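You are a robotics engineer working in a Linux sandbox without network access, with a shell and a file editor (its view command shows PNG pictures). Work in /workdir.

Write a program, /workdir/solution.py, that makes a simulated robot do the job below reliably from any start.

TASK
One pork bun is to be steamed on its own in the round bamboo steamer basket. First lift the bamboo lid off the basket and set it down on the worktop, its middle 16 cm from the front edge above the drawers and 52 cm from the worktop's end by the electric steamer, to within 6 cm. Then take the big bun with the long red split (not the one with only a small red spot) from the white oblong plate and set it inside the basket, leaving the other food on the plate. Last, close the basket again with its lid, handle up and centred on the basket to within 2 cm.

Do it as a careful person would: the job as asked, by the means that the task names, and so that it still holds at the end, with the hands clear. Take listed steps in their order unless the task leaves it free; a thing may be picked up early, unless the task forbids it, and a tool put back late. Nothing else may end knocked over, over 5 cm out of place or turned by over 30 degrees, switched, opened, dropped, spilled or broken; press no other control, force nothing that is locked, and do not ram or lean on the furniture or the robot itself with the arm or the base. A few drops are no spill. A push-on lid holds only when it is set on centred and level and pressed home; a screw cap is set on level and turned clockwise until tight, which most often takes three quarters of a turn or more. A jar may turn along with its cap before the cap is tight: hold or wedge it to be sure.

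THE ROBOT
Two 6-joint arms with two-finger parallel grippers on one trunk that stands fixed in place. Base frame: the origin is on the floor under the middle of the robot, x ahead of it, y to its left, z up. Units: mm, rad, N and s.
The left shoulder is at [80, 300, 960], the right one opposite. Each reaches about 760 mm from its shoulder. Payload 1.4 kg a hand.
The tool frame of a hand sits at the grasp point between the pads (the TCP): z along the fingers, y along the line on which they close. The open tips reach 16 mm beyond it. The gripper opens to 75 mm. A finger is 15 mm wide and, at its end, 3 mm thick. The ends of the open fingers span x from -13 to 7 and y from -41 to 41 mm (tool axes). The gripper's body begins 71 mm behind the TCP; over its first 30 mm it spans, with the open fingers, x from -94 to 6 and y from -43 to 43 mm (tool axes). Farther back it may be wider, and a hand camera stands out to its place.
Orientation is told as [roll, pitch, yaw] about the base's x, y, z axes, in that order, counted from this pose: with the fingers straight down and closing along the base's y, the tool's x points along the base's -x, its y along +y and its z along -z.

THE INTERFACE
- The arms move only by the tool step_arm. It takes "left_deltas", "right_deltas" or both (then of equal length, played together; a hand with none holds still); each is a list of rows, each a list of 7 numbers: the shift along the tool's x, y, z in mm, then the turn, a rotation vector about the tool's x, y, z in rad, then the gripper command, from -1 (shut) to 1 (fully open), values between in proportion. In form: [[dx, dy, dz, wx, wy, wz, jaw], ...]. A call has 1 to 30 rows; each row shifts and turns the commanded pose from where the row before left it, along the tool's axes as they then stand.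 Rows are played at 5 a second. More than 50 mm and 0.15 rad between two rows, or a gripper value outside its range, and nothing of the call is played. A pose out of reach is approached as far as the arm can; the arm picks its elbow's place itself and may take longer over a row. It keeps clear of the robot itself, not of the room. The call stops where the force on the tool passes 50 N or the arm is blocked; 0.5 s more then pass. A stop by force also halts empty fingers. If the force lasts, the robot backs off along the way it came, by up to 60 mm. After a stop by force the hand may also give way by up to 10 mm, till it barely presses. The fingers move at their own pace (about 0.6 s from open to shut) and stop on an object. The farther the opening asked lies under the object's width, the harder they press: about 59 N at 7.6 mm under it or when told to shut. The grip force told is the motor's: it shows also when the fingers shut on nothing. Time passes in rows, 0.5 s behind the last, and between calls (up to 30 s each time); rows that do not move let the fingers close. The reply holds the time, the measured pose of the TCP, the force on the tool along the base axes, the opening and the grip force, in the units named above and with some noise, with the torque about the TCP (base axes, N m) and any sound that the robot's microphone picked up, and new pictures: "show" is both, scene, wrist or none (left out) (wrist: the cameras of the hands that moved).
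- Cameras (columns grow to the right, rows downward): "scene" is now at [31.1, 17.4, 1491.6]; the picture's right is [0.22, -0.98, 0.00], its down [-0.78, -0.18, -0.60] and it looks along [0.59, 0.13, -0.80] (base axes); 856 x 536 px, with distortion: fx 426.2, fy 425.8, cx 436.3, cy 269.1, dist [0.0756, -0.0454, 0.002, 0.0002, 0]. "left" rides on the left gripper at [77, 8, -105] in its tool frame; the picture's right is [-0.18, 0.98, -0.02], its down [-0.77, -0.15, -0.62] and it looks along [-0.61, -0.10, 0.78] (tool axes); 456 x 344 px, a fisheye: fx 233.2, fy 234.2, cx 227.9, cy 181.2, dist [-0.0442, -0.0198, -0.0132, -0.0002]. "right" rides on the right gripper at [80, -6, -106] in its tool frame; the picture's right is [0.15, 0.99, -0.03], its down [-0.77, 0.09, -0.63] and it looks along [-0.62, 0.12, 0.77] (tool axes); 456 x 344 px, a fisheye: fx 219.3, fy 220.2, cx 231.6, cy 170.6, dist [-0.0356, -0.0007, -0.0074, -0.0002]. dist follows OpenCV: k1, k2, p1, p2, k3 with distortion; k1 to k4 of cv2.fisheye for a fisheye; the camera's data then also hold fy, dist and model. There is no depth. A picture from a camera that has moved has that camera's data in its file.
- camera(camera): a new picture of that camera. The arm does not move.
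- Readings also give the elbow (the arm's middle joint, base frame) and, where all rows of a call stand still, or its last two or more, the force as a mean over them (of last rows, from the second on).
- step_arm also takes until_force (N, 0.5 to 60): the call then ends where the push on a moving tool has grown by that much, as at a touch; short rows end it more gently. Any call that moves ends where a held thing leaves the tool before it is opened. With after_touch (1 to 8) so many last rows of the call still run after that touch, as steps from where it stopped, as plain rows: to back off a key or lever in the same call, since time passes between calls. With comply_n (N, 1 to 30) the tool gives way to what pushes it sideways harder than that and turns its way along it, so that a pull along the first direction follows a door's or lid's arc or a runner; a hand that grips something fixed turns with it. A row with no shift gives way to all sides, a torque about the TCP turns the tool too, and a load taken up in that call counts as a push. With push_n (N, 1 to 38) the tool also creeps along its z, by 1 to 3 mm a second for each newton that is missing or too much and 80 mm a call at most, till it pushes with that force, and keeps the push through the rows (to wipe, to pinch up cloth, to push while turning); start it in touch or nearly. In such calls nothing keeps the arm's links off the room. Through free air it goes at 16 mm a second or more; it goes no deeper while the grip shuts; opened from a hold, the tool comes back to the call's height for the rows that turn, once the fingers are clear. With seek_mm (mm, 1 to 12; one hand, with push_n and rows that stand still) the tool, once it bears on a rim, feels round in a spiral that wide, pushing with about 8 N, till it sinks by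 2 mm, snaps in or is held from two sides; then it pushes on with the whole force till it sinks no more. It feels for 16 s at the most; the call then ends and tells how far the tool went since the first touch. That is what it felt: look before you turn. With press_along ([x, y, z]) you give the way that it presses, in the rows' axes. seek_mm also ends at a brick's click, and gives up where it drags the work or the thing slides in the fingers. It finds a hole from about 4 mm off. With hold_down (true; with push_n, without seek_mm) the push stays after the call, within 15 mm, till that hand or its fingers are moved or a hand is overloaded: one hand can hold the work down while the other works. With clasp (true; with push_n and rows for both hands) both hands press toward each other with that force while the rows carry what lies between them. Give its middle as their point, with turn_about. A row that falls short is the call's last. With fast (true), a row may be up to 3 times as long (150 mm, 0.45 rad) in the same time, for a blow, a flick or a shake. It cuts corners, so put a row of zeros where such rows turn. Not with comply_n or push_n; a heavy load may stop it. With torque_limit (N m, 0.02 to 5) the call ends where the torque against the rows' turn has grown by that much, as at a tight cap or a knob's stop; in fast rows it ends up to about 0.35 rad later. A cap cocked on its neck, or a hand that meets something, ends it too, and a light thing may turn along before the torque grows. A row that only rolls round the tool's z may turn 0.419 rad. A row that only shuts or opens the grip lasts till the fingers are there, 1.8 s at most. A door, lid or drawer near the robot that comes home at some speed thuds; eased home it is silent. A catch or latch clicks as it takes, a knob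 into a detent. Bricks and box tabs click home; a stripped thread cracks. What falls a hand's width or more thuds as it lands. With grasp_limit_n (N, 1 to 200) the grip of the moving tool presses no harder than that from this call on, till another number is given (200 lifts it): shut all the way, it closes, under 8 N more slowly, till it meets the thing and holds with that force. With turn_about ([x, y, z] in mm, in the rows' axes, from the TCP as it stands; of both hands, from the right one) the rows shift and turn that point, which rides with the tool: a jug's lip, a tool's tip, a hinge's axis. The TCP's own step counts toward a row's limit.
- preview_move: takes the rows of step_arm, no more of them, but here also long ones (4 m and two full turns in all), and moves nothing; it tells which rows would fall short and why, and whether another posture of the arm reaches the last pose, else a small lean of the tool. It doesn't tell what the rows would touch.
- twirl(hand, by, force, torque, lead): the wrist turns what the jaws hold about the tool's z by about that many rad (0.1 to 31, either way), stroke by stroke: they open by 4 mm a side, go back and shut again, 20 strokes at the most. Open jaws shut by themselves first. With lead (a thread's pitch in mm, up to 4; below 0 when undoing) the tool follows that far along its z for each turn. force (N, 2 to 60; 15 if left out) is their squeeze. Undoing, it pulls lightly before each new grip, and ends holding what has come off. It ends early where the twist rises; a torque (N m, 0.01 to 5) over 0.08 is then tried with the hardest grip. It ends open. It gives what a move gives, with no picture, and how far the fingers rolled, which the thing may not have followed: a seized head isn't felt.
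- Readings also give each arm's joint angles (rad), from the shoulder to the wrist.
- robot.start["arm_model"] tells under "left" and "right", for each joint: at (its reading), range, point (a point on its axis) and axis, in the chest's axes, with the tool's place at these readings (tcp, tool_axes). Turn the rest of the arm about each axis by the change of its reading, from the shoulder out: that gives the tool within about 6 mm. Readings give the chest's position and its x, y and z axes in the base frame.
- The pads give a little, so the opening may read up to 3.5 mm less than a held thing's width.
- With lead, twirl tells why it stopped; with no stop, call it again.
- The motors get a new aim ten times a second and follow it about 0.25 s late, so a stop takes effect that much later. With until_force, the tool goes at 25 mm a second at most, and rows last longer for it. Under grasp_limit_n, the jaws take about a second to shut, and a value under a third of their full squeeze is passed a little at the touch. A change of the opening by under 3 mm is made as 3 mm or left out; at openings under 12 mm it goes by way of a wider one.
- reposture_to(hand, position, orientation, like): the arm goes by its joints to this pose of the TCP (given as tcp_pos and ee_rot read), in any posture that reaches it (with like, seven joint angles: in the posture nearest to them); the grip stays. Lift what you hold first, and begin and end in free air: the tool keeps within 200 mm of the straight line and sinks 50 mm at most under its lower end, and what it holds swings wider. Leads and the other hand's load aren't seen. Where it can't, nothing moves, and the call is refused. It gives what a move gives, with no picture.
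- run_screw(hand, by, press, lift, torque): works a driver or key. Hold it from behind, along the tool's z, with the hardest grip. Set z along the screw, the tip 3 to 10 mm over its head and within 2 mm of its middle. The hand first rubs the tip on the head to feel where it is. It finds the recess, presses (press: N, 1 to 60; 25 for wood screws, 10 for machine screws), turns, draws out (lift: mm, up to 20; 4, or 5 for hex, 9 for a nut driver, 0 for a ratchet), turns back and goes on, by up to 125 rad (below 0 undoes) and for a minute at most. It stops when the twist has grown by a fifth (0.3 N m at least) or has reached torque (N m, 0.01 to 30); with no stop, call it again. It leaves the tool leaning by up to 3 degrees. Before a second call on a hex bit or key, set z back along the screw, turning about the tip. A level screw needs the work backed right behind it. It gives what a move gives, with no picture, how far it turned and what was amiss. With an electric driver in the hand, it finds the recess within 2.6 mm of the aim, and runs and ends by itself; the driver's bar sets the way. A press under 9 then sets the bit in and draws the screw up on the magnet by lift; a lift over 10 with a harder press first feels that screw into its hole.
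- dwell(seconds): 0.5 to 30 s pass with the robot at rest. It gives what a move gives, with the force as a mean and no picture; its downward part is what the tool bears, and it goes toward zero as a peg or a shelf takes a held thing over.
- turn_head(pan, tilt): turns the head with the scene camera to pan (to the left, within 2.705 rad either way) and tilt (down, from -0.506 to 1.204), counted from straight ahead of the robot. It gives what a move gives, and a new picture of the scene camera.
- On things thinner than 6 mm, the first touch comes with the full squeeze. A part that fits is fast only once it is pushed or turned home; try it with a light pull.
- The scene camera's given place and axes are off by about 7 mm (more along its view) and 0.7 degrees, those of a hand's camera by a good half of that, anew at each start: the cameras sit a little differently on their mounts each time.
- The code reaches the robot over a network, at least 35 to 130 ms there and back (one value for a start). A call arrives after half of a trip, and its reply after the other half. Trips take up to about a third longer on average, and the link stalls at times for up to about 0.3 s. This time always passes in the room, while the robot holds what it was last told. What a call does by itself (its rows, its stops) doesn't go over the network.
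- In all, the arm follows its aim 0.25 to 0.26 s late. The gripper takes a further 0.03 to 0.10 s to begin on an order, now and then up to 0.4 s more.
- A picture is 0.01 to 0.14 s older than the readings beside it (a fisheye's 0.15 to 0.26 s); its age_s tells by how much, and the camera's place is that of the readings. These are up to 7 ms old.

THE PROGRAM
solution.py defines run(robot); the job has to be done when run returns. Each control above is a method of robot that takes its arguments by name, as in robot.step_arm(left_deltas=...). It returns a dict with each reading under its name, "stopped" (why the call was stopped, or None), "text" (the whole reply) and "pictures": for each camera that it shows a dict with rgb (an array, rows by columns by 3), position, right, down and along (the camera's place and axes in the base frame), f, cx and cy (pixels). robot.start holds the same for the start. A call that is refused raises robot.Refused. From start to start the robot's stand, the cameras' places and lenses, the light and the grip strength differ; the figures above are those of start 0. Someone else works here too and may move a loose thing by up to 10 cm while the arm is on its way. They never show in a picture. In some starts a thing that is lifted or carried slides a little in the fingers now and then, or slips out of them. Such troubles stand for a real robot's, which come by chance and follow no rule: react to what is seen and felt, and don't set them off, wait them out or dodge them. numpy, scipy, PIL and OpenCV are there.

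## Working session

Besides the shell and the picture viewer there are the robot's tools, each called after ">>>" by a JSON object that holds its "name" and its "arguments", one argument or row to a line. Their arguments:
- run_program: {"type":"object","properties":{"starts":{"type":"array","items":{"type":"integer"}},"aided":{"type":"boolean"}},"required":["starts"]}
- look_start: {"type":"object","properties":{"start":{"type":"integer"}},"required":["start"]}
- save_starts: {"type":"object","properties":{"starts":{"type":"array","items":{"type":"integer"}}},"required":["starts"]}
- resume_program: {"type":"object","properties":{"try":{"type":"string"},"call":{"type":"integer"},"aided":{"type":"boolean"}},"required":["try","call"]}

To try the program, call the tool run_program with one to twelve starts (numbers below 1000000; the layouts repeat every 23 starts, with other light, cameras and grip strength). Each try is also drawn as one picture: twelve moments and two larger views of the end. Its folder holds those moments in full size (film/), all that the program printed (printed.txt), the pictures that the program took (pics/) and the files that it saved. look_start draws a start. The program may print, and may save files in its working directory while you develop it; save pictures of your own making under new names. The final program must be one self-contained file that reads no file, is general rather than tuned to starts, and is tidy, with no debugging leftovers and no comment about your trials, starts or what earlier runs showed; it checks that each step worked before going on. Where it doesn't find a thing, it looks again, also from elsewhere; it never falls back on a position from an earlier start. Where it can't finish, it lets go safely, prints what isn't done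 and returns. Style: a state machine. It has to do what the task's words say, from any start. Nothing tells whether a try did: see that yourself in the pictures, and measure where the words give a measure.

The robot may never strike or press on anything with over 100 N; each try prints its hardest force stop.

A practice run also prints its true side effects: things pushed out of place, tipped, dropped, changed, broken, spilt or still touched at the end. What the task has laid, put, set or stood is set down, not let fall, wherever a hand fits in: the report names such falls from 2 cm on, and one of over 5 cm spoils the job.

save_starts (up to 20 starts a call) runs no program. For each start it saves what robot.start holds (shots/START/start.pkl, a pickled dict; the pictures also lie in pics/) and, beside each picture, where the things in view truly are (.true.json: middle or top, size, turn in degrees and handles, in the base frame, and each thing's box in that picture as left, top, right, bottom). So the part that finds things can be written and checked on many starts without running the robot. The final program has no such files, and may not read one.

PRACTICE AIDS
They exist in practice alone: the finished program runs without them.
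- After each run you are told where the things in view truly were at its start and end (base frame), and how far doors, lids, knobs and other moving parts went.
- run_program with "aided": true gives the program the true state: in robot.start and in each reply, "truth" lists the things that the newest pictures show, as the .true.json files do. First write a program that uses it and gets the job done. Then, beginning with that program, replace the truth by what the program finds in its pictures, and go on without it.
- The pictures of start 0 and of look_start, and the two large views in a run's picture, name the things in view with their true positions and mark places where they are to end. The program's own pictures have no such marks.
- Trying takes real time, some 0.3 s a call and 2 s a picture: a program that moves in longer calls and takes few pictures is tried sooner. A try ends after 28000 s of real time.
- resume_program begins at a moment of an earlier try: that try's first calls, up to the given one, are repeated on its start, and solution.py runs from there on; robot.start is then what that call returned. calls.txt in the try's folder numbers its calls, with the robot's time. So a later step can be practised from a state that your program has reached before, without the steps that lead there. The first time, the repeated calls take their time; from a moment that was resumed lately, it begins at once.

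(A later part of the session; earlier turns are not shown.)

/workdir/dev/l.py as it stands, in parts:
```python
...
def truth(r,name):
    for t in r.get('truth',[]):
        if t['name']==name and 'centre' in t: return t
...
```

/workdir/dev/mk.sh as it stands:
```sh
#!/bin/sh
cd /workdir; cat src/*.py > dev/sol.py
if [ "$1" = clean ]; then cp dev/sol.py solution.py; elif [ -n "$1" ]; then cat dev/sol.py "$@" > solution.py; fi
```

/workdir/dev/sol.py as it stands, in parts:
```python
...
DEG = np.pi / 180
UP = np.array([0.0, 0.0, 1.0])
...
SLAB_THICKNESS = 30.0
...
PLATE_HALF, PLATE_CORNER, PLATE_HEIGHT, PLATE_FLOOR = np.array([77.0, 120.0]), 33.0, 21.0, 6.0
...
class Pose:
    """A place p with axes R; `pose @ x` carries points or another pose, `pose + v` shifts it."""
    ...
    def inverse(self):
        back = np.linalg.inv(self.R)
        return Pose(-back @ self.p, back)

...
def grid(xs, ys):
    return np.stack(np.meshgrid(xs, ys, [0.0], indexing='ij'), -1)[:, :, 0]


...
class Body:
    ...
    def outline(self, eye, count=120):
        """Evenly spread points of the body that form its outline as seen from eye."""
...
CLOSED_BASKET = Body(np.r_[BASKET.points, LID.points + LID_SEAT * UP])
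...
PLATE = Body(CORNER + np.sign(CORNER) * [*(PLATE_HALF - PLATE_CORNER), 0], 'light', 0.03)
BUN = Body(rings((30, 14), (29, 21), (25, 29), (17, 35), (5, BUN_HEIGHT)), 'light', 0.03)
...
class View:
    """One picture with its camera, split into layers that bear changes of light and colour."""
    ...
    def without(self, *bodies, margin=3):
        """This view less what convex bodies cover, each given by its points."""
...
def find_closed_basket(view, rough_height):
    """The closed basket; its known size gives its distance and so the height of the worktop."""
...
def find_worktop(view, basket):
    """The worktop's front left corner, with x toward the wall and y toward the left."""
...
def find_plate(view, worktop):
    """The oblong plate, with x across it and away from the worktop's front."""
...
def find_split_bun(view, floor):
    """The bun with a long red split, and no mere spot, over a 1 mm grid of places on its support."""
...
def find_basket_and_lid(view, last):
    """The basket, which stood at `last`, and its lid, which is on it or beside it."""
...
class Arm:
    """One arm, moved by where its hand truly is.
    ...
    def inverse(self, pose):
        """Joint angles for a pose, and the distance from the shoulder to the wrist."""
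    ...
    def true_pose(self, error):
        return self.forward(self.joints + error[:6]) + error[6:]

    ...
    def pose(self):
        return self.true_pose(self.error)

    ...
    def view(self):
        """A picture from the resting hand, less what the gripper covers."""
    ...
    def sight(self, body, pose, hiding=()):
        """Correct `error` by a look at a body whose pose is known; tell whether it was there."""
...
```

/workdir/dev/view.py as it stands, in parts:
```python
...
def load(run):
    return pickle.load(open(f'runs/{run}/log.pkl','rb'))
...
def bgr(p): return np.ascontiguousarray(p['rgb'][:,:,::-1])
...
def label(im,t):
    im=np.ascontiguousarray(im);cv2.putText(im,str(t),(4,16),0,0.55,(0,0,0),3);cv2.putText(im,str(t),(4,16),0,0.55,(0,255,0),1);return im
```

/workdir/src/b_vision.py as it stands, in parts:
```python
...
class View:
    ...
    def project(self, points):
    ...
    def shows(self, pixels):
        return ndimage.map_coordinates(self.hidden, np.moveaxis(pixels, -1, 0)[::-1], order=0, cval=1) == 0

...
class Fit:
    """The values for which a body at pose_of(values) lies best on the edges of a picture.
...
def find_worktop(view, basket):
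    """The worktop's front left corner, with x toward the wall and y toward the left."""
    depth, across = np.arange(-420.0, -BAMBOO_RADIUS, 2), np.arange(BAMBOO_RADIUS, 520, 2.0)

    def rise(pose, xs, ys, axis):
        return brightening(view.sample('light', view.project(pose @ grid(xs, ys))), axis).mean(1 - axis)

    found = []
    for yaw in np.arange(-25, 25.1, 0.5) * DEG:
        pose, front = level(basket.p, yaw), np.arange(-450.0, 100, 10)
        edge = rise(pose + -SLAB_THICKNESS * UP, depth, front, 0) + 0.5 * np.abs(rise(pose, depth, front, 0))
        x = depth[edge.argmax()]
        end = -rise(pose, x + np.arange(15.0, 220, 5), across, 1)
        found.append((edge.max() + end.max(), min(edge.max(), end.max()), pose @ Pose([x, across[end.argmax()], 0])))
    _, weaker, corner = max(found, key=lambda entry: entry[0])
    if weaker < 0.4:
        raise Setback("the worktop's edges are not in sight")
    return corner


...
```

```bash
cd /workdir && cat dev/l.py dev/e6.py dev/view.py dev/shots.py dev/t_scene.py; ls runs runs/012_start0 runs/012_start0/pics | head -100
```

```text
import pickle, time
import numpy as np, cv2
from scipy.spatial.transform import Rotation as Rot
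np.set_printoptions(precision=1, suppress=True, linewidth=200)
DOWN = np.diag([-1.0, 1.0, -1.0]);UP=np.array([0,0,1.])
def attitude(yaw, tilt, roll=0.0):
    return Rot.from_euler('ZY', [yaw, -tilt]).as_matrix() @ DOWN @ Rot.from_euler('z', roll).as_matrix()
def att(y,t,r=0): return attitude(*np.radians([y,t,r]))
def read_pose(r, side):
    return np.array(r[side+'_tcp_pos'],float), Rot.from_euler('xyz', r[side+'_ee_rot']).as_matrix() @ DOWN
L1,L2,L3,L4,OFF=264.0,252.2,74.0,166.4,44.0
def ik(side,p,R):
    sg=1 if side=='left' else -1
    x,y,z=R.T
    w5=p-L4*z-OFF*x-[60,300*sg,960]
    az=np.arctan2(w5[1],w5[0]);r=np.array([np.cos(az),np.sin(az),0]);t=np.array([-r[1],r[0],0])
    w=np.arcsin(np.clip(z@t,-1,1));pit=np.arctan2(z@r,z[2])
    a=w5@r-20-L3*np.sin(pit);b=w5[2]-L3*np.cos(pit)
    d=np.hypot(a,b)
    e=np.arccos(np.clip((d*d-L1*L1-L2*L2)/(2*L1*L2),-1,1))
    q2=np.arctan2(a,b)-np.arctan2(L2*np.sin(e),L1+L2*np.cos(e))
    q4=(pit-q2-e+np.pi)%(2*np.pi)-np.pi
    x0=np.cos(pit)*r-np.sin(pit)*UP
    return np.array([az,q2,e,q4,w,np.arctan2(np.cross(x0,x)@z,x0@x)]),d
def fk(side,q):
    sg=1 if side=='left' else -1
    r=np.array([np.cos(q[0]),np.sin(q[0]),0]);t=np.array([-r[1],r[0],0])
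    a=np.cumsum(q[1:4]);links=np.outer(np.sin(a),r)+np.outer(np.cos(a),UP)
    z=np.cos(q[4])*links[2]+np.sin(q[4])*t;x0=np.cos(a[2])*r-np.sin(a[2])*UP
    x=np.cos(q[5])*x0+np.sin(q[5])*np.cross(z,x0)
    return [60,300*sg,960]+20*r+np.array([L1,L2,L3])@links+L4*z+OFF*x,np.array([x,np.cross(z,x),z]).T
FR=np.radians([0.18,0.62,0.42,0.48,0.3,0.26])
LOG=[]
def log(tag,r): LOG.append((tag,r))
def dump(): pickle.dump(LOG,open('log.pkl','wb'))
class Arm:
    def __init__(s,robot,side):
        s.robot=robot;s.side=side;s.cmd=read_pose(robot.start,side);s.jaw=1.0;s.take(robot.start)
    def take(s,r):
        s.last=r;s.p,s.R=read_pose(r,s.side)
    def repost(s,p,R):
        r=s.robot.reposture_to(hand=s.side,position=list(map(float,p)),orientation=Rot.from_matrix(R@DOWN).as_euler('xyz').tolist())
        s.cmd=np.array(p,float),R;s.take(r);print('repost',s.p-p,r['t']);return r
    def go(s,p=None,R=None,jaw=None,step=25,hold=0,tag=None,**kw):
        p=s.p if p is None else np.array(p,float);R=s.R if R is None else R
        if jaw is not None:s.jaw=jaw
        w=Rot.from_matrix(s.R.T@R).as_rotvec()
        n=max(1,int(np.ceil(max(np.linalg.norm(p-s.p)/step,np.linalg.norm(w)/(min(0.1,step*0.005))))))
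        q=ik(s.side,s.p,s.R)[0];lag=ik(s.side,*s.cmd)[0]-q;rows=[]
        for i in range(1,n+1):
            qn,d=ik(s.side,s.p+(p-s.p)*i/n,s.R@Rot.from_rotvec(w*i/n).as_matrix())
            assert d<514.5 and abs(qn[3]-.24)<1.52,(tag,d,qn)
            dq=qn-q;q=qn;sg=np.sign(dq)
            lag=lag+(sg*FR-lag)*(1-np.exp(-abs(dq)/np.where(sg*lag<FR,0.002,0.08)))
            pc,Rc=fk(s.side,q+lag)
            rows.append([*map(float,s.cmd[1].T@(pc-s.cmd[0])),*map(float,Rot.from_matrix(s.cmd[1].T@Rc).as_rotvec()),float(s.jaw)]);s.cmd=pc,Rc
        rows+=[[0,0,0,0,0,0,s.jaw]]*hold
        for i in range(0,len(rows),30):
            r=s.robot.step_arm(**{s.side+'_deltas':rows[i:i+30]},**kw)
            if r['stopped']:break
        s.take(r)
        if r['stopped']: s.cmd=s.p,s.R
        if tag or r['stopped']: print(tag,s.side[0],'to',p,'err',s.p-p,np.degrees(Rot.from_matrix(s.R@R.T).as_rotvec()),'lag',s.cmd[0]-s.p,'F',r[s.side+'_ft_force'],'w',r[s.side+'_grip_width'],r[s.side+'_gripper_force'],r['stopped'] or '',[k+str(r[k]) for k in r if 'reach' in k or 'sound' in k] or '')
        log(tag,r)
        return r
    def grip(s,jaw,**kw):
        s.jaw=jaw;r=s.robot.step_arm(**{s.side+'_deltas':[[0,0,0,0,0,0,jaw]]*3},**kw);s.take(r);print('grip',r[s.side+'_grip_width'],r[s.side+'_gripper_force'],s.p,r['stopped'])
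    def settle(s,p,R,tol=1.5,**kw):
        for i in range(6):
            r=s.go(p,R,**kw)
            if np.linalg.norm(s.p-p)<tol:break
        return r
    def touch(s,p,R,depth,tag='t'):
        z0=s.p[2];zs=[z0]
        while s.p[2]>z0-depth:
            r=s.go([p[0],p[1],s.p[2]-3],R);zs.append(s.p[2])
            if len(zs)>3 and zs[-4]-zs[-1]<2.5:break
        print(tag,len(zs),s.p,s.cmd[0]-s.p,r[s.side+'_ft_force'])
    def look(s,tag,*names):
        r=s.go(show='both',tag=tag);show(r,*names);return r
def truth(r,name):
    for t in r.get('truth',[]):
        if t['name']==name and 'centre' in t: return t
def show(r,*names):
    for n in names:
        t=truth(r,n)
        if t: print('     ',n,*[v for k,v in t.items() if k in('centre','yaw','tilt','foot_top_z','top_z')])
P='oblong dumpling plate';B='split pork bun';D='bamboo basket lid';K='bamboo steamer'
import sys
def ok(side,p,R):
    q,d=ik(side,p,R);return 150<d<511 and abs(q[3]-.24)<1.45 and abs(q[4])<1.4 and abs(q[5])<2.0
def jgo(A,p,R,tag):
    q0=ik(A.side,*A.cmd)[0];q1=ik(A.side,p,R)[0]
    n=int(max(np.abs(q1-q0).sum()/0.1,np.linalg.norm(p-A.p)/25))+1;rows=[]
    for i in range(1,n+1):
        pc,Rc=fk(A.side,q0+(q1-q0)*i/n)
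        rows.append([*map(float,A.cmd[1].T@(pc-A.cmd[0])),*map(float,Rot.from_matrix(A.cmd[1].T@Rc).as_rotvec()),float(A.jaw)]);A.cmd=pc,Rc
    rows+=[[0,0,0,0,0,0,A.jaw]]*3
    for i in range(0,len(rows),30):
        r=A.robot.step_arm(**{A.side+'_deltas':rows[i:i+30]},show='wrist' if tag and i+30>=len(rows) else 'none')
    A.take(r);log(tag,r);print(tag,A.p,r['stopped'])
def run(robot):
  sys.stdout=open('out.txt','w')
  try:
    log('start',robot.start)
    L=Arm(robot,'left');R=Arm(robot,'right')
    for A,s in((L,1),(R,-1)):
        if A.p[2]<1000:A.go([A.p[0],A.p[1],1004])
        A.repost([250,520*s,1030],att(30*s,10))
    r=robot.turn_head(pan=0.0,tilt=0.8);log('head',r)
    t=truth(r,K);c=np.array(t['centre']);c[2]=t['foot_top_z'][0]
    b=np.array(truth(r,B)['centre']);b[2]=c[2];wy=t['yaw']+90
    M=Rot.from_euler('z',wy,degrees=True)
    for i,(d,yaw,tilt,roll) in enumerate([((-170,-400,120),60,30,0),((-20,-450,120),50,40,0),((-20,-450,70),5,40,0),((-20,-300,70),50,40,0),((-100,-150,100),40,45,0),((-60,-100,150),40,50,0),((-160,-100,150),40,25,0),((-160,-180,150),70,45,80),((-60,-260,120),75,50,90),((60,-230,80),4,52,90),((85,-230,50),4,55,90),((-40,-260,120),4,45,90),((-40,-260,120),30,45,0),((50,-220,100),25,50,0),((-170,-400,120),60,30,0)]):
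        p=c+M.apply(d);A=att(yaw+wy,tilt,roll)
        for k in range(12):
            if ok('right',p,A):jgo(R,p,A,f'R{i}');break
            p=p+[-8,-3,0]
    R.repost([250,-520,1030],att(-30,10))
    for i,(d,yaw,tilt,roll) in enumerate([((-170,200,160),-40,30,0),((-150,30,160),-10,30,0),((-60,120,160),-60,40,0),((-20,40,150),-75,50,0),((-5,10,140),-75,55,0),((-40,20,150),-30,50,0),((-120,0,150),10,50,0),((-120,100,150),-40,50,0),((-170,200,160),-40,30,0)]):
        p=c+M.apply(d);A=att(yaw+wy,tilt,roll)
        for k in range(20):
            if ok('left',p,A):jgo(L,p,A,f'L{i}');break
            p=p+[-8,4,0]
  finally:
    dump();sys.stdout.flush()
import pickle,sys,cv2,numpy as np
def load(run):
    return pickle.load(open(f'runs/{run}/log.pkl','rb'))
def grid(ims,n):
    h=max(i.shape[0] for i in ims);w=max(i.shape[1] for i in ims)
    ims=[cv2.copyMakeBorder(i,0,h-i.shape[0],0,w-i.shape[1],0) for i in ims]
    while len(ims)%n: ims.append(np.zeros_like(ims[0]))
    return np.vstack([np.hstack(ims[i:i+n]) for i in range(0,len(ims),n)])
def bgr(p): return np.ascontiguousarray(p['rgb'][:,:,::-1])
def zoom(im,f): return cv2.resize(im,None,fx=f,fy=f,interpolation=cv2.INTER_CUBIC)
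def label(im,t):
    im=np.ascontiguousarray(im);cv2.putText(im,str(t),(4,16),0,0.55,(0,0,0),3);cv2.putText(im,str(t),(4,16),0,0.55,(0,255,0),1);return im
import json,pickle,os,numpy as np
def shots(ids=None):
    for s in ids or sorted(map(int,os.listdir('shots'))):
        T={}
        for c in ('left','right','scene'):
            for th in json.load(open(f'shots/{s}/pics/000_{c}.true.json'))['things']:
                if 'centre' in th: T[th['name']]=th
        d=pickle.load(open(f'shots/{s}/start.pkl','rb'))
        l=T['bamboo basket lid'];c=np.array(l['centre'])-[0,0,89];y=np.radians(l['yaw']+90)
        yield s,d,c,y,np.array(T['split pork bun']['centre'])
import sys,time;sys.path.insert(0,'dev')
from sol import *
from shots import *
np.set_printoptions(precision=1,suppress=True,linewidth=200)
rows=[]
for s,d,c,y,b in shots([int(a) for a in sys.argv[1:]]):
    try:
        t=time.time();v=View(d['pictures']['scene']);k=find_closed_basket(v,960);w=find_worktop(v,k);p=find_plate(v,w)
        inside = grid(*[np.arange(-half, half) for half in PLATE_HALF - 8]) + (PLATE_FLOOR + BUN_HEIGHT - 5) * UP
        m=[x[1] for x in red_marks(v,p@inside)]+[0,0]
        bn=find_bun_on_plate(v,p);h=handle_yaw(v,k+LID_SEAT*UP)
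        rows.append(np.r_[s,k.p-c,(w.inverse()@k.p)[:2],(w.yaw-y)/DEG,(level(k.p,w.yaw).inverse()@p.p)[:2],(p.yaw-w.yaw)/DEG,m[:2],(p.inverse()@bn.p)[:2],wrapped(h-y-90*DEG,np.pi)/DEG,time.time()-t])
    except Exception as e: print(s,repr(e))
rows=np.array(rows);med=np.median(rows,0);mad=1.48*np.median(abs(rows-med),0)
print('s, basket err(3), basket uv, yaw err, plate rel(2), plate yaw, marks(2), bun in plate(2), handle, time');print(med);print(mad)
for r in rows:
    if (abs(r-med)>3.5*mad+1)[1:-1].any():print(r)
runs:
003_start0
004_start0
005_start0
006_start0
007_start0
007_start29
008_start0
009_start0
010_start0
011_start0
012_start0
012_start11
012_start12
012_start16
012_start4
012_start6

runs/012_start0:
calls.txt
film
film.png
log.pkl
out.txt
pics
printed.txt
solution.py

runs/012_start0/pics:
000_left.json
000_left.png
000_right.json
000_right.png
000_scene.json
000_scene.png
006_scene.json
006_scene.png
007_right.json
007_right.png
009_right.json
009_right.png
012_right.json
012_right.png
013_right.json
013_right.png
015_right.json
015_right.png
017_right.json
017_right.png
018_right.json
018_right.png
022_right.json
022_right.png
023_right.json
023_right.png
027_right.json
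027_right.png
028_right.json
028_right.png
029_right.json
029_right.png
033_right.json
033_right.png
034_right.json
034_right.png
037_right.json
037_right.png
039_left.json
039_left.png
041_left.json
041_left.png
045_left.json
045_left.png
046_left.json
046_left.png
047_left.json
047_left.png
051_left.json
051_left.png
052_left.json
052_left.png
055_left.json
055_left.png
057_left.json
057_left.png
```

View /workdir/start0/pics/000_scene.png

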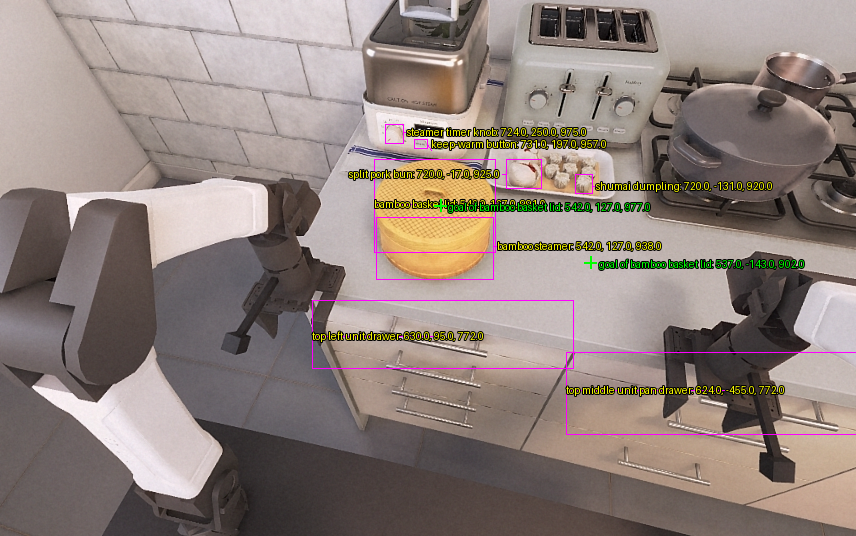

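```bash
cd /workdir && dev/mk.sh && cat > dev/t_head.py <<'E'
import sys,time;sys.path.insert(0,'dev')
from sol import *
import view as V
from l import truth,P,B,D,K
np.set_printoptions(precision=1,suppress=True,linewidth=200)
ims=[]
for s in (0,4,6,11,12,16):
    L=dict((t,r) for t,r in V.load(f'012_start{s}') if t)
    if 'head' not in L: print(s,'no head');continue
    r=L['head'];t=truth(r,K);c=np.array(t['centre']);c[2]=t['foot_top_z'][0];y=(t['yaw']+90)*DEG
    t0=time.time();v=View(r['pictures']['scene']);k=find_closed_basket(v,960);t1=time.time()
    try:
        w=find_worktop(v,k);t2=time.time()
        p=find_plate(v.without(k@CLOSED_BASKET.points),w);t3=time.time()
        b=find_split_bun(v,p@(grid(*[np.arange(-h,h) for h in PLATE_HALF-15])+PLATE_FLOOR*UP));t4=time.time()
        kk,ll=find_basket_and_lid(v,k);t5=time.time()
        print(s,k.p-c,w.inverse()@k.p,(w.yaw-y)/DEG,'plate',p.p-truth(r,P)['centre']-(k.p-c),'bun',b-truth(r,B)['centre']-(k.p-c),kk.p-k.p,ll.p-k.p,np.diff([t0,t1,t2,t3,t4,t5]))
    except Setback as e: print(s,e)
    ims.append(V.bgr(r['pictures']['scene']))
cv2.imwrite('tmp/a.png',V.grid(ims[:4],2))
E
OMP_NUM_THREADS=1 python3 dev/t_head.py; cat runs/012_start12/out.txt | tail -5; cat runs/012_start12/printed.txt | tail -5
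```

```text
                   ~~~~^^^^^^^^^^^^^^^^^^^^^^
  File "solution.py", line 52, in go
    assert d<514.5 and abs(qn[3]-.24)<1.52,(tag,d,qn)
           ^^^^^^^^^^^^^^^^^^^^^^^^^^^^^^^
AssertionError: (None, np.float64(459.16113691488636), array([-0. ,  0.4,  0.9,  1.8, -0. ,  0. ]))Traceback (most recent call last):
  File "/workdir/dev/t_head.py", line 17, in <module>
    print(s,k.p-c,w.inverse()@k.p,(w.yaw-y)/DEG,'plate',p.p-truth(r,P)['centre']-(k.p-c),'bun',b-truth(r,B)['centre']-(k.p-c),kk.p-k.p,ll.p-k.p,np.diff([t0,t1,t2,t3,t4,t5]))
                                                            ~~~~~~~~~~^^^^^^^^^^
TypeError: 'NoneType' object is not subscriptable
```

```bash
cd /workdir && sed -i "s/p.p-truth(r,P)\['centre'\]-(k.p-c)/w.inverse()@p.p/" dev/t_head.py && OMP_NUM_THREADS=1 python3 dev/t_head.py
```

```text
0 [-4.6  7.6  3.6] [ 320. -400.    0.] 0.0 plate [ 528.8 -588.6    0. ] bun [  0.7   0.5 -17. ] [ 0.   0.2 -0. ] [-0.3 -0.2 63.5] [0.2 0.2 1.2 0.  0.2]
4 [-10.6   2.5   3.1] [ 162. -246.    0.] -0.4999999999999999 plate [ 371.8 -434.7    0. ] bun [ -0.2  -3.2 -17. ] [ 0.1  0.  -0. ] [-0.7 -0.4 63.5] [0.2 0.2 1.1 0.1 0.2]
6 [ 5.3 -5.6  1.8] [ 164. -246.    0.] 0.4999999999999999 plate [ 372.2 -436.8    0. ] bun [  2.9  -2.1 -16. ] [-0.1 -0.  -0. ] [-0.4 -0.3 63.5] [0.4 0.2 1.1 0.  0.2]
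11 [ 7.4 -5.6 -1.5] [ 164. -246.    0.] 0.0 plate [ 376.4 -436.1    0. ] bun [  7.4  -1.5 -16. ] [-0.1 -0.  -0. ] [-0.5  0.  63.5] [0.2 0.2 1.1 0.  0.2]
12 no head
16 [  3.2 -14.5 -10.7] [ 160. -246.    0.] 0.5 plate [ 371. -436.    0.] bun [  3.4  -1.6 -17. ] [0.1 0.1 0. ] [ 0.5 -0.  63.5] [0.2 0.2 1.  0.  0.2]
```

View /workdir/tmp/a.png

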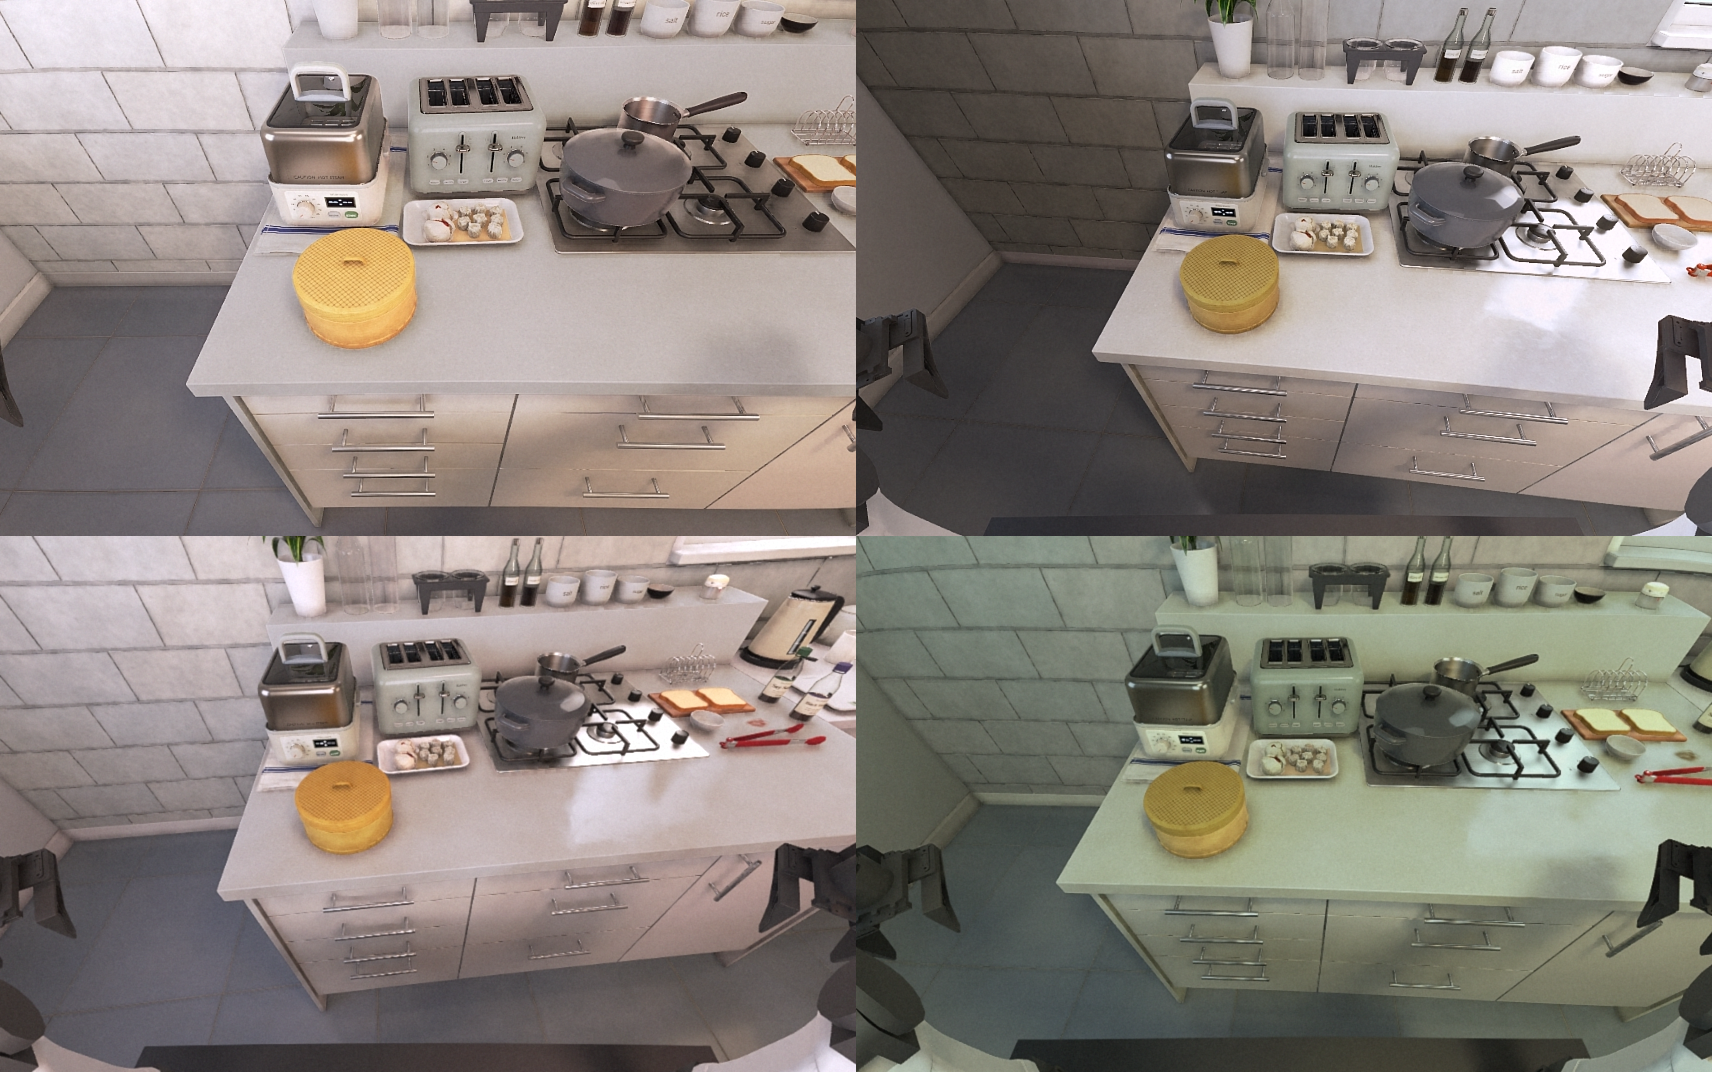

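```bash
cd /workdir && python3 - <<'E'
s=open('src/b_vision.py').read()
s=s.replace("""        x = depth[edge.argmax()]
""","""        edge[depth < depth[edge >= min(edge.max(), 0.6)].max() - 2 * SLAB_THICKNESS] = -1
        x = depth[edge.argmax()]
""")
open('src/b_vision.py','w').write(s)
E
dev/mk.sh; OMP_NUM_THREADS=1 python3 dev/t_head.py
cat > dev/t_hand.py <<'E'
import sys,time;sys.path.insert(0,'dev')
import sol
from sol import *
import view as V
from l import truth,P,B,D,K
np.set_printoptions(precision=1,suppress=True,linewidth=200)
FITS=[]
old=Fit.__init__
def init(s,*a,**k): old(s,*a,**k);FITS.append(s)
Fit.__init__=init
class Rb:
    def step_arm(s,**k): return s.r
    def camera(s,**k): return s.r
def draw(im,view,body,pose,col):
    o=pose@body.outline(pose.inverse()@view.camera.p);px=view.project(o)
    for p,ok in zip(px,view.shows(px)):
        if ok: cv2.circle(im,tuple(np.round(p).astype(int)),0,col,-1)
for s in map(int,sys.argv[1:]):
    L=[(t,r) for t,r in V.load(f'012_start{s}') if t];d=dict(L)
    v=View(d['head']['pictures']['scene']);k=find_closed_basket(v,960);w=find_worktop(v,k);p=find_plate(v.without(k@CLOSED_BASKET.points),w)
    b=find_split_bun(v,p@(grid(*[np.arange(-h,h) for h in PLATE_HALF-15])+PLATE_FLOOR*UP))
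    rb=Rb();rb.start=d['start'];arms={'L':Arm(rb,'left'),'R':Arm(rb,'right')};ims=[]
    for t,r in L[2:]:
        a=arms[t[0]];rb.r=r;t0=time.time()
        plate=t in('R2','R9','R10','R11','R12','R13')
        ok=a.sight(PLATE,p,[k@CLOSED_BASKET.points]) if plate else a.sight(CLOSED_BASKET,k);f=FITS[-1]
        print(t,ok,'%.2f %.2f'%(f.match,f.seen),f.values[:6]/DEG,f.values[6:],a.pose.p-a.read.p,'%.1f'%(time.time()-t0))
        im=V.bgr(r['pictures'][a.side]);T=a.read@a.true_pose(f.values).inverse()
        draw(im,f.view,CLOSED_BASKET,T@k,(255,0,0));draw(im,f.view,PLATE,T@p,(0,0,255));draw(im,f.view,BUN,T@Pose(b),(0,160,0))
        ims.append(V.label(im[::-1,::-1],t))
    cv2.imwrite('tmp/a.png',V.grid(ims[:4]+ims[4:8]+ims[9:13]+ims[15:19],4))
E
OMP_NUM_THREADS=1 python3 dev/t_hand.py 0
```

```text
0 [-4.6  7.6  3.6] [ 144. -246.    0.] 0.0 plate [ 352.8 -434.6    0. ] bun [  0.6   0.5 -17. ] [ 0.   0.2 -0. ] [-0.3 -0.2 63.5] [0.2 0.2 1.  0.  0.2]
4 [-10.6   2.5   3.1] [ 162. -246.    0.] -0.4999999999999999 plate [ 371.8 -434.7    0. ] bun [ -0.2  -3.2 -17. ] [ 0.1  0.  -0. ] [-0.7 -0.4 63.5] [0.2 0.2 1.  0.1 0.2]
6 [ 5.3 -5.6  1.8] [ 164. -246.    0.] 0.4999999999999999 plate [ 372.2 -436.8    0. ] bun [  2.9  -2.1 -16. ] [-0.1 -0.  -0. ] [-0.4 -0.3 63.5] [0.3 0.2 1.  0.  0.2]
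11 [ 7.4 -5.6 -1.5] [ 164. -246.    0.] 0.0 plate [ 376.4 -436.1    0. ] bun [  7.4  -1.5 -16. ] [-0.1 -0.  -0. ] [-0.5  0.  63.5] [0.2 0.2 1.1 0.  0.2]
12 no head
16 [  3.2 -14.5 -10.7] [ 160. -246.    0.] 0.5 plate [ 371. -436.    0.] bun [  3.4  -1.6 -17. ] [0.1 0.1 0. ] [ 0.5 -0.  63.5] [0.2 0.2 1.1 0.  0.2]
R0 True 0.97 0.74 [-0.1 -0.2 -0.2 -0.4  1.4  0.3] [-0.3 -1.3  2. ] [1.6 2.1 5.3] 0.1
R1 True 1.00 0.47 [-0.1 -0.3 -0.3  0.2  1.3  0.3] [-2.  -2.5  4. ] [-2.6  0.4  9.1] 0.1
R2 True 0.69 0.60 [ 0.  -0.5 -0.4  0.1  1.1  1. ] [-4.2 -3.4  5.6] [-2.9  0.4 12.2] 0.1
R3 True 1.00 0.60 [ 0.3 -0.4 -0.4 -0.   0.9  1.1] [-4.9 -2.7  2.8] [-5.3  2.7  8.8] 0.1
R4 True 0.96 0.83 [ 0.3  0.  -0.5  0.   1.3  0.7] [-3.7 -0.3  3.5] [-6.5  6.2  6.9] 0.1
R5 True 0.96 0.89 [ 0.3  0.  -0.5 -0.2  1.4  0.7] [-4.3 -0.5  2.2] [-7.6  6.6  6.6] 0.1
R6 True 1.00 0.80 [ 0.4  0.  -0.6 -0.6  1.2  0.8] [-4.7 -0.7  1. ] [-7.3  6.7  4.5] 0.1
R7 True 0.97 0.86 [ 0.4 -0.1 -0.6 -0.7  1.3  0.3] [-5.1 -1.2  0.2] [-5.3  4.4  7.2] 0.1
R8 True 1.00 1.00 [ 0.3 -0.1 -0.6 -0.5  1.4  0.6] [-4.2 -1.   1.3] [-3.5  4.3  8.5] 0.1
R9 True 0.87 0.77 [ 0.2 -0.1 -0.7 -0.1  1.3  1.1] [-2.6 -1.   1.4] [-1.7  5.5  9. ] 0.1
R10 True 0.85 0.77 [ 0.3 -0.2 -0.7  0.1  1.5  1.1] [-0.4 -0.4  1.3] [-0.1  7.   9. ] 0.1
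R11 True 0.97 0.78 [ 0.3 -0.1 -0.7 -0.2  1.2  1.3] [ 0.2 -1.7  2.4] [ 1.7  4.7 10. ] 0.1
R12 True 0.88 0.94 [ 0.4  0.1 -0.7  0.2  1.3  1.2] [0.3 2.  5.3] [-1.2 10.1  8.8] 0.1
R13 True 0.87 1.00 [ 0.3  0.3 -0.7  0.1  1.   1.2] [-0.2  1.5  3.4] [-0.8  8.5  5.8] 0.1
R14 True 0.97 0.75 [ 0.3  0.2 -0.7  0.1  1.4  0.7] [-0.8 -0.1  2.3] [0.6 5.6 5.8] 0.1
L0 True 1.00 0.75 [ 0.5  0.1  0.3  1.6 -0.5 -1.2] [-3.4  5.5 -1.3] [-11.    4.7  -4.5] 0.1
L1 True 1.00 0.68 [ 0.5  0.2  0.3  1.8 -0.6 -1.3] [-4.7  5.6 -1.9] [-11.5   9.1  -7.2] 0.1
L2 True 0.98 0.82 [ 0.6  0.3  0.3  1.8 -0.8 -1.4] [-4.8  7.5 -1.2] [-12.7   8.7  -5.6] 0.1
L3 True 0.88 0.69 [ 0.7  0.3  0.4  2.  -0.5 -1.8] [-1.   8.7  0.7] [-9.  13.3 -4.8] 0.1
L4 True 0.70 0.63 [ 0.7  0.3  0.4  2.  -0.4 -1.8] [-0.3  8.1 -0.3] [-7.7 13.7 -7.1] 0.1
L5 True 0.96 0.67 [ 0.7  0.5  0.4  2.3 -0.6 -1.4] [-0.8  6.1  1.2] [ -8.5  10.8 -10.9] 0.1
L6 True 0.95 0.86 [ 0.6  0.5  0.4  2.  -1.  -1.4] [0.1 5.  0.3] [ -5.    9.7 -11. ] 0.1
L7 True 0.91 0.86 [ 0.6  0.4  0.5  2.  -1.  -1. ] [-1.5  5.3 -1.1] [-10.    6.1 -10.2] 0.1
L8 True 1.00 0.78 [ 0.7  0.4  0.4  1.8 -1.2 -0.8] [-2.2  6.2 -0.5] [-10.4   4.3  -5.3] 0.1
```

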